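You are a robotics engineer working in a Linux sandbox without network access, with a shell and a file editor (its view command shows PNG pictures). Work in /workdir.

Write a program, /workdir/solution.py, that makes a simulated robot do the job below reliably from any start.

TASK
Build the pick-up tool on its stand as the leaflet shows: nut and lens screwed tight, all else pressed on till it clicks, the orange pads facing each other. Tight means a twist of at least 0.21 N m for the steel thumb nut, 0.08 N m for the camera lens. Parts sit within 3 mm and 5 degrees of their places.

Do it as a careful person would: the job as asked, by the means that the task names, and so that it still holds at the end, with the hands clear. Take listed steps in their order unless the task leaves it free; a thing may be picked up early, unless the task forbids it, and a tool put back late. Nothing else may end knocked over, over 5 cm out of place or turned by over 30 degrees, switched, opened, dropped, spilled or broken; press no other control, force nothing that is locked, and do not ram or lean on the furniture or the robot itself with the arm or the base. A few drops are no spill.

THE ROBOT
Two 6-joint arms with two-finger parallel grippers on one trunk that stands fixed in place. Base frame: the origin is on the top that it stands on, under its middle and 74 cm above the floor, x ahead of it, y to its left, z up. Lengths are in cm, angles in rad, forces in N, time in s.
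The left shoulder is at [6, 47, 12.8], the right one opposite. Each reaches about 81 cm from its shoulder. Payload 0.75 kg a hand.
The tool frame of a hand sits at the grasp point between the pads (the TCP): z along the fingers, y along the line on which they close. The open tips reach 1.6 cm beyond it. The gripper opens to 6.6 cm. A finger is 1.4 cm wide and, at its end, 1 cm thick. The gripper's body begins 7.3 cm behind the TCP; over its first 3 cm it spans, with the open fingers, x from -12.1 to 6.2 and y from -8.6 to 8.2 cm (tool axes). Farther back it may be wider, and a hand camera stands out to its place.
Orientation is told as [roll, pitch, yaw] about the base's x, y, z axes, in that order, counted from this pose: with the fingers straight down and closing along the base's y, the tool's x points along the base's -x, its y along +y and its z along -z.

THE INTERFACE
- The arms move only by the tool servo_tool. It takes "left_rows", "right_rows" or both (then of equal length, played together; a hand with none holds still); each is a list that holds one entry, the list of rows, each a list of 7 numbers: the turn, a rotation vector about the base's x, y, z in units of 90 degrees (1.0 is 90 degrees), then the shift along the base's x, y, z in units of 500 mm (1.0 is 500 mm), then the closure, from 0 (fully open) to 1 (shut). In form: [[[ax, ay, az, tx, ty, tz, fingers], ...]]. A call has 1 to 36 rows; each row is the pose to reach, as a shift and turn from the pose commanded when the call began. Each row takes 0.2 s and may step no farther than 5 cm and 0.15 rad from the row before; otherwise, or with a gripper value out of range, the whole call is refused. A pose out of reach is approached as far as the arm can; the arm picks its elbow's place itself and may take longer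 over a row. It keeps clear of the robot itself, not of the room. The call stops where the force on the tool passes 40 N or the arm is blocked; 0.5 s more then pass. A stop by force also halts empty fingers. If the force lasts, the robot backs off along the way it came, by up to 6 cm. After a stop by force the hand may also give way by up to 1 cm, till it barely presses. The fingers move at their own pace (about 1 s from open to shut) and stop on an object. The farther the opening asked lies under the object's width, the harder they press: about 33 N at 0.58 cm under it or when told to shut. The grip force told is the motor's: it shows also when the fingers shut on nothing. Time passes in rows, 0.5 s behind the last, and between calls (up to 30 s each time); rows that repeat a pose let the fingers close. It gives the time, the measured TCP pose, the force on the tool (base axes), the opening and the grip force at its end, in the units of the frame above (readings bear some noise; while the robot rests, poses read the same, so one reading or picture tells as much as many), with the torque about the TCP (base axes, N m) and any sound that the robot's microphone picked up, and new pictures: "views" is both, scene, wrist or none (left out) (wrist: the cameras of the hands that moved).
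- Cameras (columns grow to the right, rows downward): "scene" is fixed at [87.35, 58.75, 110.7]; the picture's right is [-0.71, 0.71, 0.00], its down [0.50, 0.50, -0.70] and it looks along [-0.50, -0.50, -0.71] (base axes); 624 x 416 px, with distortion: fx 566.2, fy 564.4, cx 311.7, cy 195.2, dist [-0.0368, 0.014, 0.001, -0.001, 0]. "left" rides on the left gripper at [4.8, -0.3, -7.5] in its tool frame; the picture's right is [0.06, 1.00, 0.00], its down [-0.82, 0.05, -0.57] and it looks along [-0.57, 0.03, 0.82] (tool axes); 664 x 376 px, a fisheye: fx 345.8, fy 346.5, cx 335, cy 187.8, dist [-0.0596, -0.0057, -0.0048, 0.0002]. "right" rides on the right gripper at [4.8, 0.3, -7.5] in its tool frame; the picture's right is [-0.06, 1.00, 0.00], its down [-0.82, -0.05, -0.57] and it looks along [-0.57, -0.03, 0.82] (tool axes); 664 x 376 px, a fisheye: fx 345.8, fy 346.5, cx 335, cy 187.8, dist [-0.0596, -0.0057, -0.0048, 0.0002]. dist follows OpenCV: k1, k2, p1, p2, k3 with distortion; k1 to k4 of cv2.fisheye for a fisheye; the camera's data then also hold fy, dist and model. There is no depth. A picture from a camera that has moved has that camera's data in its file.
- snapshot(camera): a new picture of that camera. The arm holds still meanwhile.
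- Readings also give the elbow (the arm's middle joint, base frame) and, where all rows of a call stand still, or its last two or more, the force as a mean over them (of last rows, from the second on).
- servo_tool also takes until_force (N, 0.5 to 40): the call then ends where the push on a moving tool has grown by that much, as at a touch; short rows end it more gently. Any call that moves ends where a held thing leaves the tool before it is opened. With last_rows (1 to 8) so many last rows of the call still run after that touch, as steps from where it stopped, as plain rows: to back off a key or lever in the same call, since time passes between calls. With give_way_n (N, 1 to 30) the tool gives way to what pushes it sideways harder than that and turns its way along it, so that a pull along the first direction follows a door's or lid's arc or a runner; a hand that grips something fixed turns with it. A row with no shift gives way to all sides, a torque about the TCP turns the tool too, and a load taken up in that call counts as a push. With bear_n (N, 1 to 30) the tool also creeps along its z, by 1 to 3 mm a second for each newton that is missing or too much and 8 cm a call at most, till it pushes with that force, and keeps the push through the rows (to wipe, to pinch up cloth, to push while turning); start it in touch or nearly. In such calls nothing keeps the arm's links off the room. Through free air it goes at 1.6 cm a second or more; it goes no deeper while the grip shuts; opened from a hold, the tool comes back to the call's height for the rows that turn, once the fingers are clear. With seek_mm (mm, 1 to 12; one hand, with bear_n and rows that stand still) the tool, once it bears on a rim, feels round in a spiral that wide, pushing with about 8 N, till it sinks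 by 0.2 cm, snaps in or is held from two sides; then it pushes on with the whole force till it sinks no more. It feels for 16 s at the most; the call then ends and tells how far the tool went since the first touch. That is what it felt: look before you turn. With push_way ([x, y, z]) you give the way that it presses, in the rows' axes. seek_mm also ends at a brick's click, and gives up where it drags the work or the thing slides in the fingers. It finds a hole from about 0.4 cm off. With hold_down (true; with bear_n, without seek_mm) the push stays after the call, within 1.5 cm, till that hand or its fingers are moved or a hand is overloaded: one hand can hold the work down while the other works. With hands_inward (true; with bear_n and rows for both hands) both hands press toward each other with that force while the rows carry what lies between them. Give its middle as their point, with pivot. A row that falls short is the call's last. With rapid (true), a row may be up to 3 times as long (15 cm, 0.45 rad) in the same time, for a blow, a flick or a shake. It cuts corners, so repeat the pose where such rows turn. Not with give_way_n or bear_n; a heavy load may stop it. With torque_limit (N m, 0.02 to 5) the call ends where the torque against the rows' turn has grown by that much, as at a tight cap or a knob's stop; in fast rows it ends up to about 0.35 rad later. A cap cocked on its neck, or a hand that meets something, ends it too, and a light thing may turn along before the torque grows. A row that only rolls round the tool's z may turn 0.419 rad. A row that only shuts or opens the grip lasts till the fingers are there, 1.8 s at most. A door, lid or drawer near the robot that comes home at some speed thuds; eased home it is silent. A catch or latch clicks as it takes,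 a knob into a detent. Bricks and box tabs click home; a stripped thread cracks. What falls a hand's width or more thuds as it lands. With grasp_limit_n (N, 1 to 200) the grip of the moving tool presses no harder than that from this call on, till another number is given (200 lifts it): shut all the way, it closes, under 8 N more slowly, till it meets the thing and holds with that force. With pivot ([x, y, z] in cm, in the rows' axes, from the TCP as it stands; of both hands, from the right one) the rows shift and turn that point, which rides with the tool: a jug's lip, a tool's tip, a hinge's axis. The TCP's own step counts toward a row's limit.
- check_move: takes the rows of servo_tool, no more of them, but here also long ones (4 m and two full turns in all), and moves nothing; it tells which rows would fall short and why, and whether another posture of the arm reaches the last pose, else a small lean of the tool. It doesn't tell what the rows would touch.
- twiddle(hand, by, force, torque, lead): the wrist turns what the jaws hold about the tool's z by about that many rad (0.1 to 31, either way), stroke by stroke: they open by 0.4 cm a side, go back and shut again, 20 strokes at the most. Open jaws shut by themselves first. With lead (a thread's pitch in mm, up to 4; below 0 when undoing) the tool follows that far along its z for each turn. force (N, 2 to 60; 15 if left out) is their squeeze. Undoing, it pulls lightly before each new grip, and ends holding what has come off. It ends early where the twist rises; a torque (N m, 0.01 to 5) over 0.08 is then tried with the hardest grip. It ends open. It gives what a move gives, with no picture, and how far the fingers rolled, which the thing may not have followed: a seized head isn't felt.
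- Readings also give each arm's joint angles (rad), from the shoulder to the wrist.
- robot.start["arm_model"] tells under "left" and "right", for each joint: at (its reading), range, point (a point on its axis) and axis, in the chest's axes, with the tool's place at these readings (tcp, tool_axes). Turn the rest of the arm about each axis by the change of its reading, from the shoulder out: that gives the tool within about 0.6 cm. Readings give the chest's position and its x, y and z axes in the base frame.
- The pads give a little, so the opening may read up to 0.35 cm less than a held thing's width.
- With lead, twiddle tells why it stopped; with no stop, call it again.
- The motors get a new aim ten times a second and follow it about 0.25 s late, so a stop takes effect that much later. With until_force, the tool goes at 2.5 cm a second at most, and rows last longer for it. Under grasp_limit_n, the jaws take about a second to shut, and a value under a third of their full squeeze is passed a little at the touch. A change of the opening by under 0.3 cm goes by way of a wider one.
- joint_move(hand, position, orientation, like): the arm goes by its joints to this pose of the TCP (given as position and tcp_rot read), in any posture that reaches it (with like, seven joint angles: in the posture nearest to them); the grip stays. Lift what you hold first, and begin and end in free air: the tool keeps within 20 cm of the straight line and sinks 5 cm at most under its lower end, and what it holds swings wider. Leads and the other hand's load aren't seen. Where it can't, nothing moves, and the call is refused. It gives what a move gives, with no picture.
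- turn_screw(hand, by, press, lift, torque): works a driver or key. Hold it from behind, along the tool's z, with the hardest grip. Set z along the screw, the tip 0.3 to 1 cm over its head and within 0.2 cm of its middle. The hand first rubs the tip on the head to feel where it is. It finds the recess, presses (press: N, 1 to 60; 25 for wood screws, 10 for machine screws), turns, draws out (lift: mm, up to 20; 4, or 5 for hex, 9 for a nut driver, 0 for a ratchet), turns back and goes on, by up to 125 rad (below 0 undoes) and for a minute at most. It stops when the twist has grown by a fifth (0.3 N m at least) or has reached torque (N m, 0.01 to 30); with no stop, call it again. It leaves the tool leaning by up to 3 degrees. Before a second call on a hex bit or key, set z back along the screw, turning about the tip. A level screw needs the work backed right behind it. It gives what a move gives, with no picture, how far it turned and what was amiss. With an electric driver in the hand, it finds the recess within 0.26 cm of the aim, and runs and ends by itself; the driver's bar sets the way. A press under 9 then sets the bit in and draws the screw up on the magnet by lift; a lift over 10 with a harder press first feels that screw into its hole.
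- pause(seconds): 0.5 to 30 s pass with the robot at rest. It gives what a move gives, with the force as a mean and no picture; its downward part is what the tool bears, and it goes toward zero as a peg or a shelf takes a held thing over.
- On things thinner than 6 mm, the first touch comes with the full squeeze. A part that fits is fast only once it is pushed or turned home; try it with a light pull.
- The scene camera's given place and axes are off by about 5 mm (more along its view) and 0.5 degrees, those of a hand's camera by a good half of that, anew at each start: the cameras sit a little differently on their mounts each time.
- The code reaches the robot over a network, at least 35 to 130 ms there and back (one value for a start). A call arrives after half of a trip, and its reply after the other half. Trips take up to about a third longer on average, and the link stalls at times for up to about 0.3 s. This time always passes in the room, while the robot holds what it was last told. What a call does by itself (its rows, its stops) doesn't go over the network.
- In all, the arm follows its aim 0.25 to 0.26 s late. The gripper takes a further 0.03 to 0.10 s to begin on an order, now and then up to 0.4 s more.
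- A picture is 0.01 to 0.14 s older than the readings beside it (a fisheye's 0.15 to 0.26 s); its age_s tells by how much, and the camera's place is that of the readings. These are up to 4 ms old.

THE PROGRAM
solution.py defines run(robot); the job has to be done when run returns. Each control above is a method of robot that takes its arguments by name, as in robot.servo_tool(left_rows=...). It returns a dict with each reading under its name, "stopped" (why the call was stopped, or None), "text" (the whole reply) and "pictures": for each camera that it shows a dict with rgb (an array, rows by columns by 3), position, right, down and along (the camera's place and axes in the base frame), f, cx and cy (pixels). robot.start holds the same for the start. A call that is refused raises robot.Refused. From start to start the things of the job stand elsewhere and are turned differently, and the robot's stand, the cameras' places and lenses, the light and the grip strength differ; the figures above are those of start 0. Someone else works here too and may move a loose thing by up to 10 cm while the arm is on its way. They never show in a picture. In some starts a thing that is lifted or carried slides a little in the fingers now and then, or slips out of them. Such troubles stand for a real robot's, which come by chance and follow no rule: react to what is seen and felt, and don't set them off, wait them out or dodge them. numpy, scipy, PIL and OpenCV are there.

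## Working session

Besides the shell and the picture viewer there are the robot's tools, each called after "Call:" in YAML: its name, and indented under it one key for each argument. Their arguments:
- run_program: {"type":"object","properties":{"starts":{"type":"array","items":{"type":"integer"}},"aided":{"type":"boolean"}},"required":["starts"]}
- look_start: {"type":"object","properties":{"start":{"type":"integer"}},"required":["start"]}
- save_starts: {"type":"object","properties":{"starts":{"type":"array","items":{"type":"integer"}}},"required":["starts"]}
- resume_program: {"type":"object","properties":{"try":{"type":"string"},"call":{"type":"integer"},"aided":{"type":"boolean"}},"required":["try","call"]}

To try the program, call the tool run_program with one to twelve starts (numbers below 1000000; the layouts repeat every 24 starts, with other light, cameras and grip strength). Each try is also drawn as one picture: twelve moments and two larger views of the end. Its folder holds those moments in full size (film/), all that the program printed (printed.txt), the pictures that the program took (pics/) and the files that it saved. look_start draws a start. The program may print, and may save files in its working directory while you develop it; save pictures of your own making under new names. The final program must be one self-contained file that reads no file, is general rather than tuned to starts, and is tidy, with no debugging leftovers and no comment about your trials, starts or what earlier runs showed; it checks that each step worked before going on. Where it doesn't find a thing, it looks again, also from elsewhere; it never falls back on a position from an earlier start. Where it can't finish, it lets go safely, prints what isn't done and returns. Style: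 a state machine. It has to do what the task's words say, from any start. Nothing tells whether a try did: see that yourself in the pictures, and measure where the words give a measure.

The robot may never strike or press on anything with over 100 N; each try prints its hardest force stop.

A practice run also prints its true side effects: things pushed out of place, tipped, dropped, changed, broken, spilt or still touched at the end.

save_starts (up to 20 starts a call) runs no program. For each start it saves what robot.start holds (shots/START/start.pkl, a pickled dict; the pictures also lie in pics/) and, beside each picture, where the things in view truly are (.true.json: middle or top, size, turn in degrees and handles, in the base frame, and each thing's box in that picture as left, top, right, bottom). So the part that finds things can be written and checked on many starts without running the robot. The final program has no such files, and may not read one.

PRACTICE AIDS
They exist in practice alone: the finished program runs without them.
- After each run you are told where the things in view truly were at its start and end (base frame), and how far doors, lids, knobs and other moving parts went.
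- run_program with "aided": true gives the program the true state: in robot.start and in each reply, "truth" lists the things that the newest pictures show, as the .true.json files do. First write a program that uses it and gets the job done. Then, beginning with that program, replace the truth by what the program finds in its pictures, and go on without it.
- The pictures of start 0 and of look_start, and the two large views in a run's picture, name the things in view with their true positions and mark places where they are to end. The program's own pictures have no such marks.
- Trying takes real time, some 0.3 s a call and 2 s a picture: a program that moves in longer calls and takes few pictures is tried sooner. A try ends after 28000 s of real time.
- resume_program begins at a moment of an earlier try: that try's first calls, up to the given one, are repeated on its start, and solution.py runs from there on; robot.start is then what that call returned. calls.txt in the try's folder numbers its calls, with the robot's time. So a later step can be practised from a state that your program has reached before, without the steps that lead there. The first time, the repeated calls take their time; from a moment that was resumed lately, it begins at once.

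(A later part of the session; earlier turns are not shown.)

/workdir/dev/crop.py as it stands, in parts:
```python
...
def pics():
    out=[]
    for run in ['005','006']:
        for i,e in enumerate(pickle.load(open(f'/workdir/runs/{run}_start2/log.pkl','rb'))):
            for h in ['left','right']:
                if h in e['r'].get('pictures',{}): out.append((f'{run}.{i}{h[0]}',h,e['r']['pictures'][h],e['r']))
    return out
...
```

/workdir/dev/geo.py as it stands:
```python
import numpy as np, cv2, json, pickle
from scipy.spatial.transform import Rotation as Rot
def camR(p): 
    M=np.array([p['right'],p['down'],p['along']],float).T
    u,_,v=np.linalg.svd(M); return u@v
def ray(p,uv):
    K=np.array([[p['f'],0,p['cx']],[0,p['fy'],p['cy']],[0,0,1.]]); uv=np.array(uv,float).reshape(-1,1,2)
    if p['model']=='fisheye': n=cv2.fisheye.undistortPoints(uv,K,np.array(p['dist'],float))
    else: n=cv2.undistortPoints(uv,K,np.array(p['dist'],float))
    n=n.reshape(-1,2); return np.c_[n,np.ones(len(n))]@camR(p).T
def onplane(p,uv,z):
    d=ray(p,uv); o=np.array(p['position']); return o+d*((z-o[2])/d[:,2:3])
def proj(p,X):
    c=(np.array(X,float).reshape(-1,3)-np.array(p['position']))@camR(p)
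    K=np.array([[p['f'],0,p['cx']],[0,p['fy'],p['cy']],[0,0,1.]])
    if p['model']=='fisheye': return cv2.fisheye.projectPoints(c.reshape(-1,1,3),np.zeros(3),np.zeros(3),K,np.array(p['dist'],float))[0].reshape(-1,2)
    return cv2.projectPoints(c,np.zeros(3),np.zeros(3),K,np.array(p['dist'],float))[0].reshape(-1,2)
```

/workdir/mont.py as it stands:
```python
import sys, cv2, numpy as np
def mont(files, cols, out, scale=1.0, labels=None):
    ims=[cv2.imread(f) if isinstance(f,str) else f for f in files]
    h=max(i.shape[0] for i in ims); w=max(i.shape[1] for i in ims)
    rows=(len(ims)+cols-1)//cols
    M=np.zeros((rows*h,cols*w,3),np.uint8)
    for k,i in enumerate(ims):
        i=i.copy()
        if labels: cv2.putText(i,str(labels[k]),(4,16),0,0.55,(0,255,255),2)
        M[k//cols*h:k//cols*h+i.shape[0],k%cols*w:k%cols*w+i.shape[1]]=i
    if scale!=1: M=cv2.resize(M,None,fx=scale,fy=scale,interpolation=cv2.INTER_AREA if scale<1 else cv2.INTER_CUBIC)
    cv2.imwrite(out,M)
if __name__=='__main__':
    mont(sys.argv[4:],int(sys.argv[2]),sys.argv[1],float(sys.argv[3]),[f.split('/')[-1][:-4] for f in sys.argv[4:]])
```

View /workdir/v/a.png

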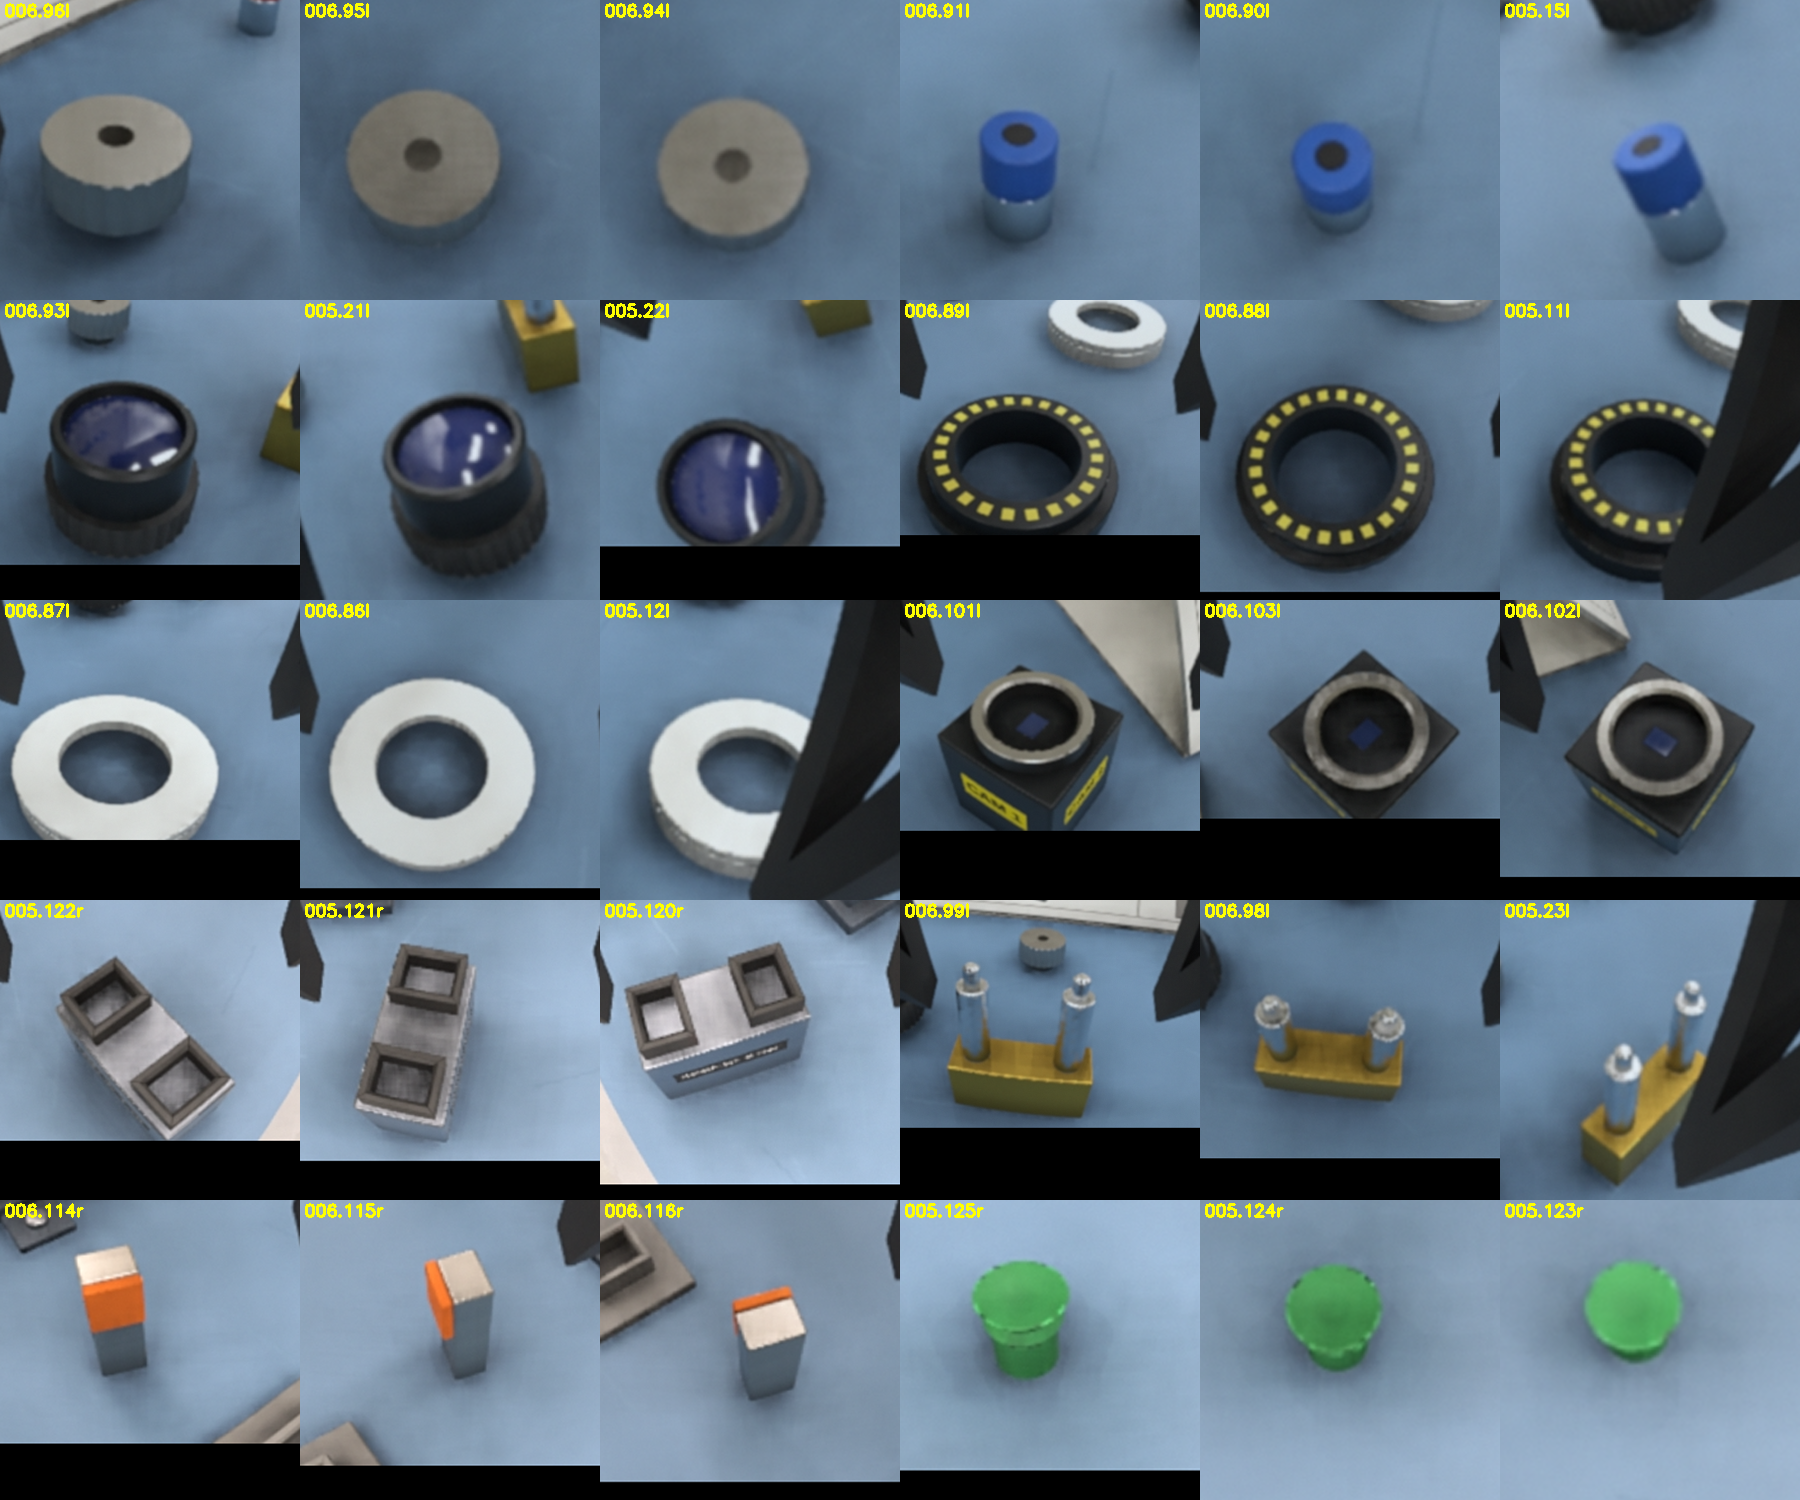

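```bash
mkdir -p /workdir/src; cd /workdir; cat > src/a_base.py <<'E'
import cv2
import numpy as np
from scipy.spatial.transform import Rotation

# ----------------------------------------------------------------------------------------
# Poses (4x4 matrices, cm) and twists (turn, shift)
# ----------------------------------------------------------------------------------------

DEG = np.pi / 180
X, Y, Z = np.eye(3)
DOWN = np.diag([-1.0, 1.0, -1.0])


def turn(vector):
    return cv2.Rodrigues(np.asarray(vector, float))[0]


def turn_vector(matrix):
    return Rotation.from_matrix(matrix).as_rotvec()


def pose(position=(0, 0, 0), rotation=None):
    out = np.eye(4)
    out[:3, 3] = position
    if rotation is not None:
        out[:3, :3] = rotation
    return out


def flat(x, y, z=0.0, yaw=0.0):
    return pose((x, y, z), turn(Z * yaw))


def inverse(p):
    return pose(-p[:3, :3].T @ p[:3, 3], p[:3, :3].T)


def apply(p, points):
    return np.asarray(points, float) @ p[:3, :3].T + p[:3, 3]


def moved(p, twist):
    """The pose after a twist given in its own axes."""
    return p @ pose(twist[3:], turn(twist[:3]))


def twist_between(a, b):
    d = inverse(a) @ b
    return np.r_[turn_vector(d[:3, :3]), d[:3, 3]]


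def adjoint(p):
    """Carries a twist from the axes of p into the axes that p is given in."""
    out = np.zeros((6, 6))
    out[:3, :3] = out[3:, 3:] = p[:3, :3]
    out[3:, :3] = np.cross(p[:3, 3], p[:3, :3].T).T
    return out


def yaw_of(p):
    return np.arctan2(p[1, 0], p[0, 0])


def wrap(angle, period=2 * np.pi):
    return (angle + period / 2) % period - period / 2


def unit(v):
    return v / (np.linalg.norm(v, axis=-1, keepdims=True) + 1e-12)


def spread(turns_deg, shifts):
    """Covariance of a twist from its standard deviations."""
    return np.diag(np.r_[np.ones(3) * turns_deg * DEG, np.ones(3) * shifts] ** 2)
E
cat > src/b_shape.py <<'E'
# ----------------------------------------------------------------------------------------
# Solid models made of boxes and upright round pieces
# ----------------------------------------------------------------------------------------


def box(material, size_x, size_y, z0, z1, x=0.0, y=0.0):
    return [(material, False, x, y, z0, z1, size_x / 2, size_y / 2)]


def disc(material, diameter, z0, z1, x=0.0, y=0.0, bore=0.0):
    return [(material, True, x, y, z0, z1, diameter / 2, bore / 2)]


def rim(material, size_x, size_y, wall, z0, z1, x=0.0, y=0.0):
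    pieces = []
    for side in (-1, 1):
        pieces += box(material, size_x, wall, z0, z1, x, y + side * (size_y - wall) / 2)
        pieces += box(material, wall, size_y - 2 * wall, z0, z1, x + side * (size_x - wall) / 2, y)
    return pieces


class Shape:
    """Pieces that rays can be cast at, and whose edges can be listed for a point of view."""

    def __init__(self, pieces, step=0.2):
        self.pieces = pieces
        self.material = np.array([MATERIALS.index(p[0]) for p in pieces])
        self.round = np.array([p[1] for p in pieces])
        self.x, self.y, self.z0, self.z1, self.a, self.b = np.array([p[2:] for p in pieces], float).T
        half_y = np.where(self.round, self.a, self.b)
        self.lows = np.c_[self.x - self.a, self.y - half_y, self.z0]
        self.highs = np.c_[self.x + self.a, self.y + half_y, self.z1]
        self.low, self.high = self.lows.min(0), self.highs.max(0)
        self.step = step
        self.fixed_edges = [edge for i in range(len(pieces)) for edge in self._edges(i)]

    def _line(self, start, end):
        n = max(1, round(np.linalg.norm(end - start) / self.step))
        share = (np.arange(n)[:, None] + 0.5) / n
        return np.c_[start + share * (end - start), np.tile(unit(end - start), (n, 1))]

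    def _edges(self, i):
        """Rows of a point and the edge's direction there."""
        low, high = self.lows[i], self.highs[i]
        if self.round[i]:
            for radius in (r for r in (self.a[i], self.b[i]) if r > 0):
                n = max(10, round(2 * np.pi * radius / self.step))
                c, s = np.cos(np.arange(n) * 2 * np.pi / n), np.sin(np.arange(n) * 2 * np.pi / n)
                for z in [high[2]] + [low[2]] * bool(high[2] - low[2] > 0.05):
                    yield np.c_[self.x[i] + radius * c, self.y[i] + radius * s, 0 * c + z, -s, c, 0 * c]
            return
        ends = [{high[k]} if high[k] - low[k] < 0.05 else {low[k], high[k]} for k in range(3)]
        for k in range(3):
            for u in ends[(k + 1) % 3] if len(ends[k]) > 1 else ():
                for v in ends[(k + 2) % 3]:
                    yield self._line(np.roll([low[k], u, v], k), np.roll([high[k], u, v], k))

    def edges(self, eye):
        rows = list(self.fixed_edges)
        for i in np.flatnonzero(self.round & (self.z1 - self.z0 > 0.15)):
            away = eye[:2] - (self.x[i], self.y[i])
            if np.hypot(*away) > self.a[i] * 1.01:
                for side in (-1, 1):
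                    angle = np.arctan2(away[1], away[0]) + side * np.arccos(self.a[i] / np.hypot(*away))
                    foot = np.array([self.x[i] + self.a[i] * np.cos(angle),
                                     self.y[i] + self.a[i] * np.sin(angle), self.z0[i]])
                    rows.append(self._line(foot, foot + Z * (self.z1[i] - self.z0[i])))
        rows = np.vstack(rows)
        return rows[:, :3], rows[:, 3:]

    def cast(self, eye, rays):
        """For each ray: how many of its lengths away it hits, which piece, and which face (2 is level)."""
        rays = np.where(np.abs(rays) < 1e-9, 1e-9, rays)
        t0 = (self.lows - eye)[None] / rays[:, None]
        t1 = (self.highs - eye)[None] / rays[:, None]
        near, far = np.minimum(t0, t1), np.maximum(t0, t1)
        enter, leave, face = near.max(2), far.min(2), near.argmax(2)
        k = self.round
        if k.any():
            offset = eye[:2] - np.c_[self.x[k], self.y[k]]
            square = (rays[:, :2] ** 2).sum(1)[:, None]
            middle = -(rays[:, :2] @ offset.T) / square
            miss = (offset ** 2).sum(1) - middle ** 2 * square
            outer = np.sqrt(np.maximum(self.a[k] ** 2 - miss, 0) / square)
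            inner = np.sqrt(np.maximum(self.b[k] ** 2 - miss, 0) / square)
            start = np.maximum(near[:, k, 2], middle - outer)
            side = np.where(start > near[:, k, 2], 0, 2)
            in_bore = np.abs(start - middle) < inner
            enter[:, k] = np.where(in_bore, middle + inner, start)
            leave[:, k] = np.minimum(far[:, k, 2], middle + outer)
            face[:, k] = np.where(in_bore, 1, side)
        enter[(enter >= leave) | (enter < 0)] = np.inf
        piece = enter.argmin(1)
        rows = np.arange(len(rays))
        return enter[rows, piece], piece, face[rows, piece]
E
cat > src/c_view.py <<'E'
# ----------------------------------------------------------------------------------------
# Pictures, and fitting a model's edges to them
# ----------------------------------------------------------------------------------------


class Lens:
    """The fisheye model of a hand's camera."""

    def __init__(self, picture):
        self.focal = np.array([picture["f"], picture["fy"]], float)
        self.centre = np.array([picture["cx"], picture["cy"]], float)
        self.dist = np.array(picture["dist"], float)
        self.height, self.width = picture["rgb"].shape[:2]
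        self.angles = np.linspace(0, 1.25, 600)
        self.radii = self._radius(self.angles)
        self.grid = np.dstack(np.meshgrid(np.arange(self.width), np.arange(self.height))).astype(float)
        self.grid_rays = self.rays(self.grid)

    def _radius(self, angle):
        s = angle * angle
        k = self.dist
        return angle * (1 + s * (k[0] + s * (k[1] + s * (k[2] + s * k[3]))))

    def project(self, points):
        r = np.hypot(points[..., 0], points[..., 1]) + 1e-12
        scale = self._radius(np.minimum(np.arctan2(r, points[..., 2]), 1.4)) / r
        return points[..., :2] * scale[..., None] * self.focal + self.centre

    def rays(self, pixels):
        d = (np.asarray(pixels, float) - self.centre) / self.focal
        r = np.hypot(d[..., 0], d[..., 1]) + 1e-12
        angle = np.interp(r, self.radii, self.angles)
        return np.concatenate([d * (np.sin(angle) / r)[..., None], np.cos(angle)[..., None]], -1)


def sample(image, pixels, how=cv2.INTER_LINEAR):
    """The image's values at an array of pixel positions; zero outside it."""
    rows = np.asarray(pixels, np.float32).reshape(-1, 2)
    padded = np.zeros((-(-max(len(rows), 1) // 256) * 256, 2), np.float32)
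    padded[:len(rows)] = rows
    values = cv2.remap(image, padded.reshape(-1, 256, 2), None, how)
    return values.reshape(len(padded), -1)[:len(rows)].reshape(np.shape(pixels)[:-1] + image.shape[2:])


class Outline:
    """The edge points of a shape that a view can see, with the colour step expected across each."""

    def __init__(self, view, shape, seen_at, hiders=(), on_table=False):
        lens = view.lens
        back = inverse(seen_at)
        eye = back[:3, 3]
        points, along = shape.edges(eye)
        local = apply(seen_at, points)
        pixels = lens.project(local)
        keep = sample(view.clear, pixels, cv2.INTER_NEAREST) > 0
        points, along, local, pixels = points[keep], along[keep], local[keep], pixels[keep]
        distance = np.linalg.norm(local, axis=1)
        keep = shape.cast(eye, unit(points - eye))[0] > distance - 0.08
        stretch = lens.project(local + 0.01 * along @ seen_at[:3, :3].T) - pixels
        normals = unit(stretch)[:, ::-1] * (1, -1)
        sides = []
        for side in (-1, 1):
            reach, piece, face = shape.cast(eye, lens.rays(pixels + side * 1.2 * normals) @ seen_at[:3, :3])
            sides.append(np.where(np.isfinite(reach), shape.material[piece] * 3 + face, -1))
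            for other, other_at in hiders:
                rays = lens.rays(pixels + side * 3 * normals) @ other_at[:3, :3]
                keep &= other.cast(inverse(other_at)[:3, 3], rays)[0] > distance
        keep &= sides[0] != sides[1]
        colours = [np.where((s < 0)[:, None], TABLE_COLOUR, FACE_COLOURS[s // 3, 1 * (s % 3 == 2)]) for s in sides]
        known = (sides[0] // 3 != sides[1] // 3) & (on_table | (np.minimum(*sides) >= 0))
        contrast = (colours[1] - colours[0]) * known[:, None]
        self.contrast = (unit(contrast) * (np.linalg.norm(contrast, axis=1, keepdims=True) > 60))[keep]
        self.weight = np.minimum(np.linalg.norm(stretch, axis=1) * 100 * shape.step / 4, 1)[keep]
        self.points, self.pixels, self.normals = points[keep], pixels[keep], normals[keep]

    def strength(self, view, shifts):
        """How strong a matching edge the picture has at each point, for each shift of the points."""
        at = self.pixels[:, None] + shifts
        slope = (sample(view.slope_x, at) * self.normals[:, :1, None]
                 + sample(view.slope_y, at) * self.normals[:, 1:, None])
        size = np.linalg.norm(slope, axis=2)
        agree = np.einsum("nsc,nc->ns", slope, self.contrast) / (size + 1e-6)
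        agree = np.where(self.contrast.any(1)[:, None], np.clip(0.6 + agree, 0.1, 1), 1)
        return size * agree * (sample(view.clear, at, cv2.INTER_NEAREST) > 0)


def pixel_jacobian(lens, seen_at, points):
    """How the points' pixels move with a twist of the shape."""
    local = apply(seen_at, points)
    pixels = lens.project(local)
    by_shift = np.stack([(lens.project(local + 1e-4 * seen_at[:3, k]) - pixels) / 1e-4 for k in range(3)], 2)
    return np.concatenate([np.cross(points[:, None], by_shift), by_shift], 2)


class Fit:
    """A shape's pose in a camera's frame, refined on the picture's edges from a guess with a covariance."""

    NOISE = 1.2

    def __init__(self, view, shape, guess, doubt, search=0, hiders=(), on_table=False, start=None):
        self.view, self.guess, self.prior = view, guess, np.linalg.inv(doubt)
        self.seen_at = guess if start is None else start
        self.information, self.pull, self.support, self.count = np.zeros((6, 6)), np.zeros(6), 0.0, 0.0
        for stage, widths in enumerate([()] * bool(search) + [(4, 3, 2.5, 2), (2, 1.5, 1.2, 1), (1, 0.8, 0.7, 0.7)]):
            self.outline = Outline(view, shape, self.seen_at, hiders, on_table)
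            if len(self.outline.points) < 8:
                self.support = 0.0
                return
            if widths:
                self._refine(widths)
            else:
                self._search(search)
        self.doubt = np.linalg.inv(self.prior + self.information)

    def _search(self, reach):
        """Slides the whole outline over the picture and takes the best place."""
        outline = self.outline
        steps = np.arange(-reach, reach + 0.1, 1.5)
        shifts = np.dstack(np.meshgrid(steps, steps)).reshape(-1, 2)
        few = np.linspace(0, len(outline.points) - 1, min(160, len(outline.points))).astype(int)
        for name in ("points", "pixels", "normals", "contrast", "weight"):
            setattr(outline, name, getattr(outline, name)[few])
        strength = outline.strength(self.view, shifts)
        score = outline.weight @ (strength / (strength + 8))
        best = shifts[np.argmax(score * (1 - 0.15 * (shifts ** 2).sum(1) / reach ** 2))]
        jacobian = pixel_jacobian(self.view.lens, self.seen_at, outline.points).reshape(-1, 6) / np.sqrt(len(few))
        wanted = np.tile(best, len(few)) / np.sqrt(len(few))
        step = np.linalg.solve(jacobian.T @ jacobian + self.prior, jacobian.T @ wanted)
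        self.seen_at = moved(self.seen_at, step)

    def _refine(self, widths):
        outline, lens = self.outline, self.view.lens
        offsets = np.arange(-2.5 * widths[0] - 1, 2.5 * widths[0] + 1.1, 0.5)
        profile = outline.strength(self.view, outline.normals[:, None] * offsets[:, None])
        before, here, after = profile[:, :-2], profile[:, 1:-1], profile[:, 2:]
        peak = (here > before) & (here >= after) & (here > 1.5)
        place = offsets[1:-1] + 0.25 * (before - after) / np.minimum(before - 2 * here + after, -1e-6) * peak
        worth = peak * here ** 2 / (here ** 2 + 6.0 ** 2)
        for width in widths:
            jacobian = np.einsum("nk,nkj->nj", outline.normals, pixel_jacobian(lens, self.seen_at, outline.points))
            now = ((lens.project(apply(self.seen_at, outline.points)) - outline.pixels) * outline.normals).sum(1)
            miss = place - now[:, None]
            belief = worth * np.exp(-0.5 * (miss / width) ** 2)
            total = belief.sum(1) + 1e-9
            weight = outline.weight * total / (total + 0.25)
            residual = (belief * miss).sum(1) / total
            scaled = jacobian.T * weight / max(self.NOISE, width) ** 2
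            self.information = scaled @ jacobian
            step = np.linalg.solve(self.information + self.prior,
                                   scaled @ residual + self.prior @ twist_between(self.seen_at, self.guess))
            self.pull = scaled @ residual - self.information @ step
            self.seen_at = moved(self.seen_at, step)
        self.count = outline.weight.sum()
        self.support = outline.weight @ belief.max(1) / self.count
        self.residual, self.weight = residual, weight
E
cat > dev/fing.py <<'E'
import sys; sys.path.insert(0,'/workdir/dev')
from crop import *
P=[x for x in pics() if x[0].startswith('006') and x[1]=='right'][-5:]
for n,h,p,r in P: print(n,r['right_gripper_width'])
mont([p['rgb'][...,::-1] for n,h,p,r in P[1:]],2,'/workdir/v/a.png',1)
E
python3 dev/fing.py
```

```text
006.119r 6.62
006.153r 4.97
006.155r 3.31
006.157r 1.7
006.159r 0.02
```

View /workdir/v/a.png

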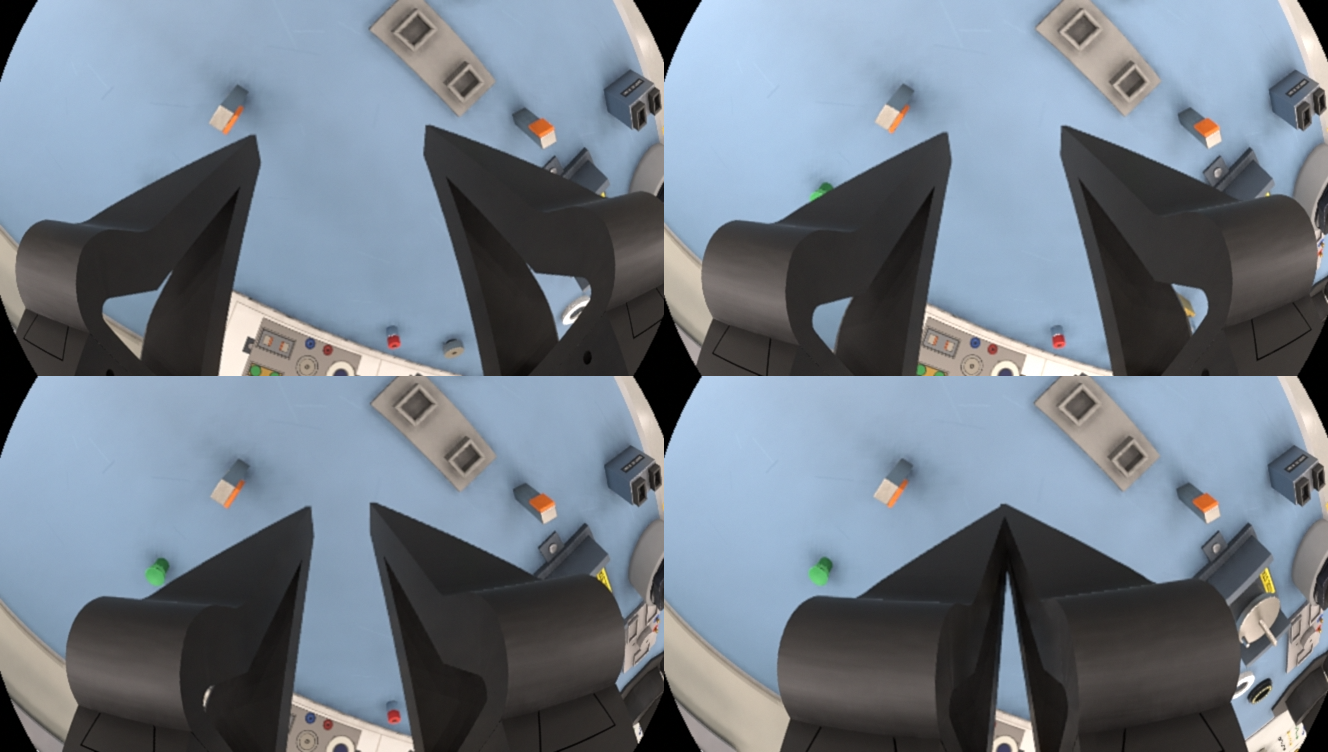

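```bash
cd /workdir; cat > dev/fing.py <<'E'
import sys; sys.path.insert(0,'/workdir/dev')
from crop import *
np.set_printoptions(precision=2,suppress=True)
P=[x for x in pics() if x[0].startswith('006') and x[1]=='right'][-4:]
p=dict(P[0][2]); p.update(position=[4.75,.29,-7.55],right=[-.06,.998,0],down=[-.817,-.049,-.575],along=[-.574,-.034,.818])
def tri(obs):
    A=np.zeros((3,3));b=np.zeros(3)
    for side,w,uv in obs:
        d=ray(p,uv)[0]; d/=np.linalg.norm(d); o=np.array(p['position'])-[0,side*w/2,0]
        d[1]*=side;o[1]*=side
        M=np.eye(3)-np.outer(d,d);A+=M;b+=M@o
    return np.linalg.solve(A,b)
print('near',tri([(1,4.97,(427,125)),(1,1.7,(372,127)),(-1,4.97,(255,135)),(-1,1.7,(311,130))]))
print('far',tri([(1,4.97,(424,153)),(1,1.7,(370,158)),(-1,4.97,(260,162)),(-1,1.7,(313,162))]))
def iy(uv,y):
    d=ray(p,uv)[0];o=np.array(p['position']);return o+d*(y-o[1])/d[1]
print('inner bottom',iy((486,375),2.485),iy((219,375),-2.485),iy((410,375),.85),iy((285,375),-.85))
print('hole top',tri([(1,4.97,(448,178)),(1,1.7,(383,182)),(-1,4.97,(238,190)),(-1,1.7,(302,186))]))
print('notch',tri([(1,4.97,(537,273)),(1,1.7,(449,292)),(-1,4.97,(160,290)),(-1,1.7,(248,299))]))
print('knuckle root',tri([(1,4.97,(533,217)),(1,1.7,(445,221)),(-1,4.97,(152,232)),(-1,1.7,(240,230))]))
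print('knuckle outer top',tri([(1,1.7,(590,198)),(1,0.02,(1190-664,204)),(-1,1.7,(100,222)),(-1,0.02,(815-664,221))]))
print('knuckle outer mid',tri([(1,1.7,(628,270)),(1,0.02,(1240-664,280)),(-1,1.7,(66,285)),(-1,0.02,(778-664,290))]))
print('outer line',tri([(1,4.97,(577,194)),(-1,4.97,(90,222))]),tri([(1,1.7,(538,202)),(-1,1.7,(150,222))]),tri([(1,0.02,(1155-664,205)),(-1,0.02,(860-664,221))]))
Q={n:p for n,h,p,r in pics()}
print([n for n in Q if n.startswith('006')])
mont([Q[n]['rgb'][...,::-1] for n in ['006.33l','006.37l','006.45l','006.108r']],2,'/workdir/v/a.png',1.4)
E
python3 dev/fing.py
```

```text
near [0.45 0.06 1.55]
far [-0.53  0.04  1.5 ]
inner bottom [-0.55  2.48 -5.6 ] [-1.64 -2.48 -4.92] [ 1.45  0.85 -6.18] [-0.55 -0.85 -5.27]
hole top [-0.05  0.17 -0.56]
notch [ 0.56  0.72 -4.43]
knuckle root [ 1.28  0.77 -3.67]
knuckle outer top [ 2.71  1.99 -5.1 ]
knuckle outer mid [ 2.46  2.26 -5.98]
outer line [ 2.41  0.83 -4.69] [-7.81 11.83  7.56] [-7.    8.48  6.64]
['006.0l', '006.0r', '006.35l', '006.36l', '006.37l', '006.38l', '006.39l', '006.40l', '006.41l', '006.42l', '006.43l', '006.44l', '006.46l', '006.47l', '006.48l', '006.49l', '006.50l', '006.51l', '006.52l', '006.86l', '006.87l', '006.88l', '006.89l', '006.90l', '006.91l', '006.92l', '006.93l', '006.94l', '006.95l', '006.96l', '006.97l', '006.98l', '006.99l', '006.100l', '006.101l', '006.102l', '006.103l', '006.106r', '006.107r', '006.108r', '006.109r', '006.110r', '006.111r', '006.112r', '006.114r', '006.115r', '006.116r', '006.117r', '006.118r', '006.119r', '006.153r', '006.154l', '006.155r', '006.156l', '006.157r', '006.158l', '006.159r', '006.160l']Traceback (most recent call last):
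  File "/workdir/dev/fing.py", line 26, in <module>
    mont([Q[n]['rgb'][...,::-1] for n in ['006.33l','006.37l','006.45l','006.108r']],2,'/workdir/v/a.png',1.4)
          ~^^^
KeyError: '006.33l'
```

```bash
cd /workdir; python3 - <<'E'
s=open('src/c_view.py').read()
s=s.replace('''class Outline:''','''class View:
    """One picture of a hand's camera, with its colours scaled so that the bench has a set colour."""

    FINGER = [[(0.55, -0.03, 1.65), (-0.6, -0.03, 1.65), (0.55, 0.15, 1.65), (-0.9, -0.03, -6.5),
               (0.9, 3.3, -3.8), (0.9, 3.3, -7.0), (1.3, 0.0, -7.0)],
              [(1.3, 0.7, -3.6), (2.0, 0.7, -3.9), (2.9, 0.7, -5.2), (1.3, 3.2, -3.6), (2.0, 2.6, -3.9),
               (2.9, 2.3, -5.2), (2.9, 0.1, -7.4), (2.9, 4.0, -7.4), (0.9, 0.0, -6.0)]]

    def __init__(self, picture, lens, mount, opening):
        self.lens = lens
        self.clear = self._clear_part(mount, opening)
        rgb = picture["rgb"].astype(np.float32)
        some = rgb[::4, ::4][self.clear[::4, ::4] > 0]
        bluish = some[(some[:, 2] > 1.12 * some[:, 0] + 4) & (some[:, 1] > some[:, 0]) & (some[:, 1] > 70)]
        bench = np.median(bluish if len(bluish) > 200 else some, axis=0)
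        self.image = rgb * (TABLE_COLOUR / bench).astype(np.float32)
        smooth = cv2.GaussianBlur(self.image, (0, 0), 0.6)
        self.slope_x = cv2.Scharr(smooth, cv2.CV_32F, 1, 0, scale=1 / 32)
        self.slope_y = cv2.Scharr(smooth, cv2.CV_32F, 0, 1, scale=1 / 32)

    def _clear_part(self, mount, opening):
        """The part of the picture that neither the fingers nor the lens's rim hide."""
        lens = self.lens
        clear = (lens.grid_rays[..., 2] > np.cos(1.03)).astype(np.uint8)
        share = np.linspace(0, 1, 8)[:, None, None, None]
        for side in (-1, 1):
            for corners in self.FINGER:
                corners = apply(inverse(mount), (np.array(corners) + (0, opening / 2, 0)) * (1, side, 1))
                pixels = lens.project(corners[:, None] * share + corners * (1 - share)).reshape(-1, 2)
                cv2.fillConvexPoly(clear, cv2.convexHull(pixels.round().astype(np.int32)), 0)
        return cv2.erode(clear, np.ones((7, 7), np.uint8), borderValue=0)


class Outline:''')
open('src/c_view.py','w').write(s)
E
cat > src/b_models.py <<'E'
TABLE_COLOUR = np.array([110.0, 140.0, 170.0])
COLOURS = {  # side, top
    "alu": ((130, 130, 135), (185, 182, 185)),
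    "steel": ((95, 110, 120), (170, 165, 160)),
    "stand": ((55, 62, 72), (75, 85, 100)),
    "black": ((30, 32, 35), (45, 45, 48)),
    "white": ((170, 172, 172), (235, 240, 240)),
    "red": ((150, 40, 40), (190, 60, 55)),
    "blue": ((35, 70, 160), (55, 100, 195)),
    "green": ((40, 120, 55), (70, 160, 85)),
    "orange": ((215, 100, 35), (220, 110, 45)),
    "brass": ((120, 105, 35), (190, 150, 55)),
    "yellow": ((175, 165, 45), (205, 195, 70)),
    "glass": ((45, 45, 95), (45, 45, 95)),
    "slate": ((75, 90, 110), (140, 140, 155)),
    "socket": ((45, 43, 42), (70, 66, 64)),
    "hole": ((40, 40, 42), (40, 40, 42)),
}
MATERIALS = list(COLOURS)
FACE_COLOURS = np.array(list(COLOURS.values()), float)
E
cat > dev/load.py <<'E'
import sys,glob,pickle,json,time
sys.path.insert(0,'/workdir'); sys.path.insert(0,'/workdir/dev')
from mont import mont
ORDER=[l.strip() for l in open('/workdir/src/ORDER') if l.strip()]
for _f in ORDER: exec(compile(open('/workdir/src/'+_f).read(),'/workdir/src/'+_f,'exec'))
np.set_printoptions(precision=2,suppress=True,linewidth=170)
def read_pose(r,h): return pose(r[h+'_position'],Rotation.from_euler('xyz',r[h+'_tcp_rot']).as_matrix()@DOWN)
def cam_pose(p):
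    u,_,v=np.linalg.svd(np.array([p['right'],p['down'],p['along']],float).T); return pose(p['position'],u@v)
def nominal_mount(h):
    s=1 if h=='right' else -1
    u,_,v=np.linalg.svd(np.array([[-.06*s,.998,0],[-.817,-.049*s,-.575],[-.574,-.034*s,.818]]).T); return pose((4.75,.29*s,-7.55),u@v)
_L={}
def mkview(r,h):
    p=r['pictures'][h]; k=(p['f'],p['cx'])
    if k not in _L: _L[k]=Lens(p)
    v=View(p,_L[k],nominal_mount(h),r[h+'_gripper_width']); v.read=read_pose(r,h); v.cam=v.read@nominal_mount(h); v.h=h; v.r=r; v.rgb=p['rgb']; return v
def old_views(runs=('005_start2','006_start2')):
    out={}
    for run in runs:
        for i,e in enumerate(pickle.load(open(f'/workdir/runs/{run}/log.pkl','rb'))):
            for h in ['left','right']:
                if h in e['r'].get('pictures',{}): out[f'{run[:3]}.{i}{h[0]}']=mkview(e['r'],h)
    return out
def draw(v,items,size=None,zoom=2,centre=None,on_table=False):
    """items: (shape, seen_at[, colour]); size: crop around first item"""
    pts=[(Outline(v,it[0],it[1]).pixels,it[2] if len(it)>2 else (0,0,255)) for it in items]
    im=np.ascontiguousarray(v.rgb[...,::-1]); o=np.zeros(2); wh=np.array([664,376])*zoom
    if size:
        P=pts[0][0] if len(pts[0][0]) else np.array([[330.,180]]); c=(P.min(0)+P.max(0))/2; wh=np.array(size if np.ndim(size) else (size,size)); zoom=min(wh/(P.max(0)-P.min(0)+24)); o=c-wh/2/zoom
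    im=cv2.warpAffine(im,np.array([[1/zoom,0,o[0]],[0,1/zoom,o[1]]]),tuple(int(k) for k in wh),flags=cv2.INTER_CUBIC|cv2.WARP_INVERSE_MAP)
    for P,c in pts:
        for u in (P-o)*zoom: cv2.circle(im,(int(u[0]*16),int(u[1]*16)),16,c,-1,cv2.LINE_AA,4)
    return np.ascontiguousarray(im[::-1,::-1])
def rectify(v,seen_at,z,xr,yr,res=0.02):
    xs,ys=np.meshgrid(np.arange(xr[0],xr[1],res),np.arange(yr[1],yr[0],-res))
    uv=v.lens.project(apply(seen_at,np.dstack([xs,ys,0*xs+z]))).astype(np.float32)
    im=cv2.remap(np.ascontiguousarray(v.rgb[...,::-1]),uv,None,cv2.INTER_CUBIC)
    for x in range(int(xr[0]),int(xr[1])+1):
        for y in range(int(yr[0]),int(yr[1])+1):
            cv2.drawMarker(im,(int(round((x-xr[0])/res)),int(round((yr[1]-y)/res))),(0,0,255) if x%5==0 and y%5==0 else (0,200,0),cv2.MARKER_CROSS,7)
    return im
E
printf "a_base.py\nb_shape.py\nb_models.py\nc_view.py\n" > src/ORDER
cat > dev/t1.py <<'E'
from load import *
V=old_views()
sh=Shape(box('alu',19,9.6,0,0.6))
P=flat(4.2,18.1,0,-98*DEG)
ims=[]
for n in ['005.4l','006.35l','006.39l','006.40l']:
    v=V[n]; g=inverse(v.cam)@P
    A=adjoint(inverse(g)@inverse(nominal_mount('left')))
    t=time.time(); f=Fit(v,sh,g,A@spread(3,.6)@A.T,search=30,on_table=True)
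    print(n,time.time()-t,f.support,twist_between(v.read,P@inverse(f.seen_at)@inverse(nominal_mount('left')))*[57.3,57.3,57.3,1,1,1])
    ims.append(rectify(v,f.seen_at,0.6,(-10,10),(-5.5,5.5),0.022))
v=V['006.155r']; ims.append(v.rgb[...,::-1]//2+v.clear[...,None]*100)
v=V['006.40l']; ims.append(v.rgb[...,::-1]//2+v.clear[...,None]*100)
mont(ims,2,'/workdir/v/a.png')
E
cd dev; python3 t1.py
```

```text
005.4l 0.1049494743347168 0.6448341797035029 [ 5.22 -0.16 -3.17 -0.45  1.47 -0.  ]
006.35l 0.09014463424682617 0.24644557825306357 [ 0.61  4.9  -1.69 -1.17 -0.36  0.25]
006.39l 0.08881092071533203 0.931569639539937 [-1.42 -2.57 -5.49 -0.9  -0.21  0.3 ]
006.40l 0.08221626281738281 0.6084221142659115 [-2.81 -3.09 -5.48 -0.52  0.02  0.21]
```

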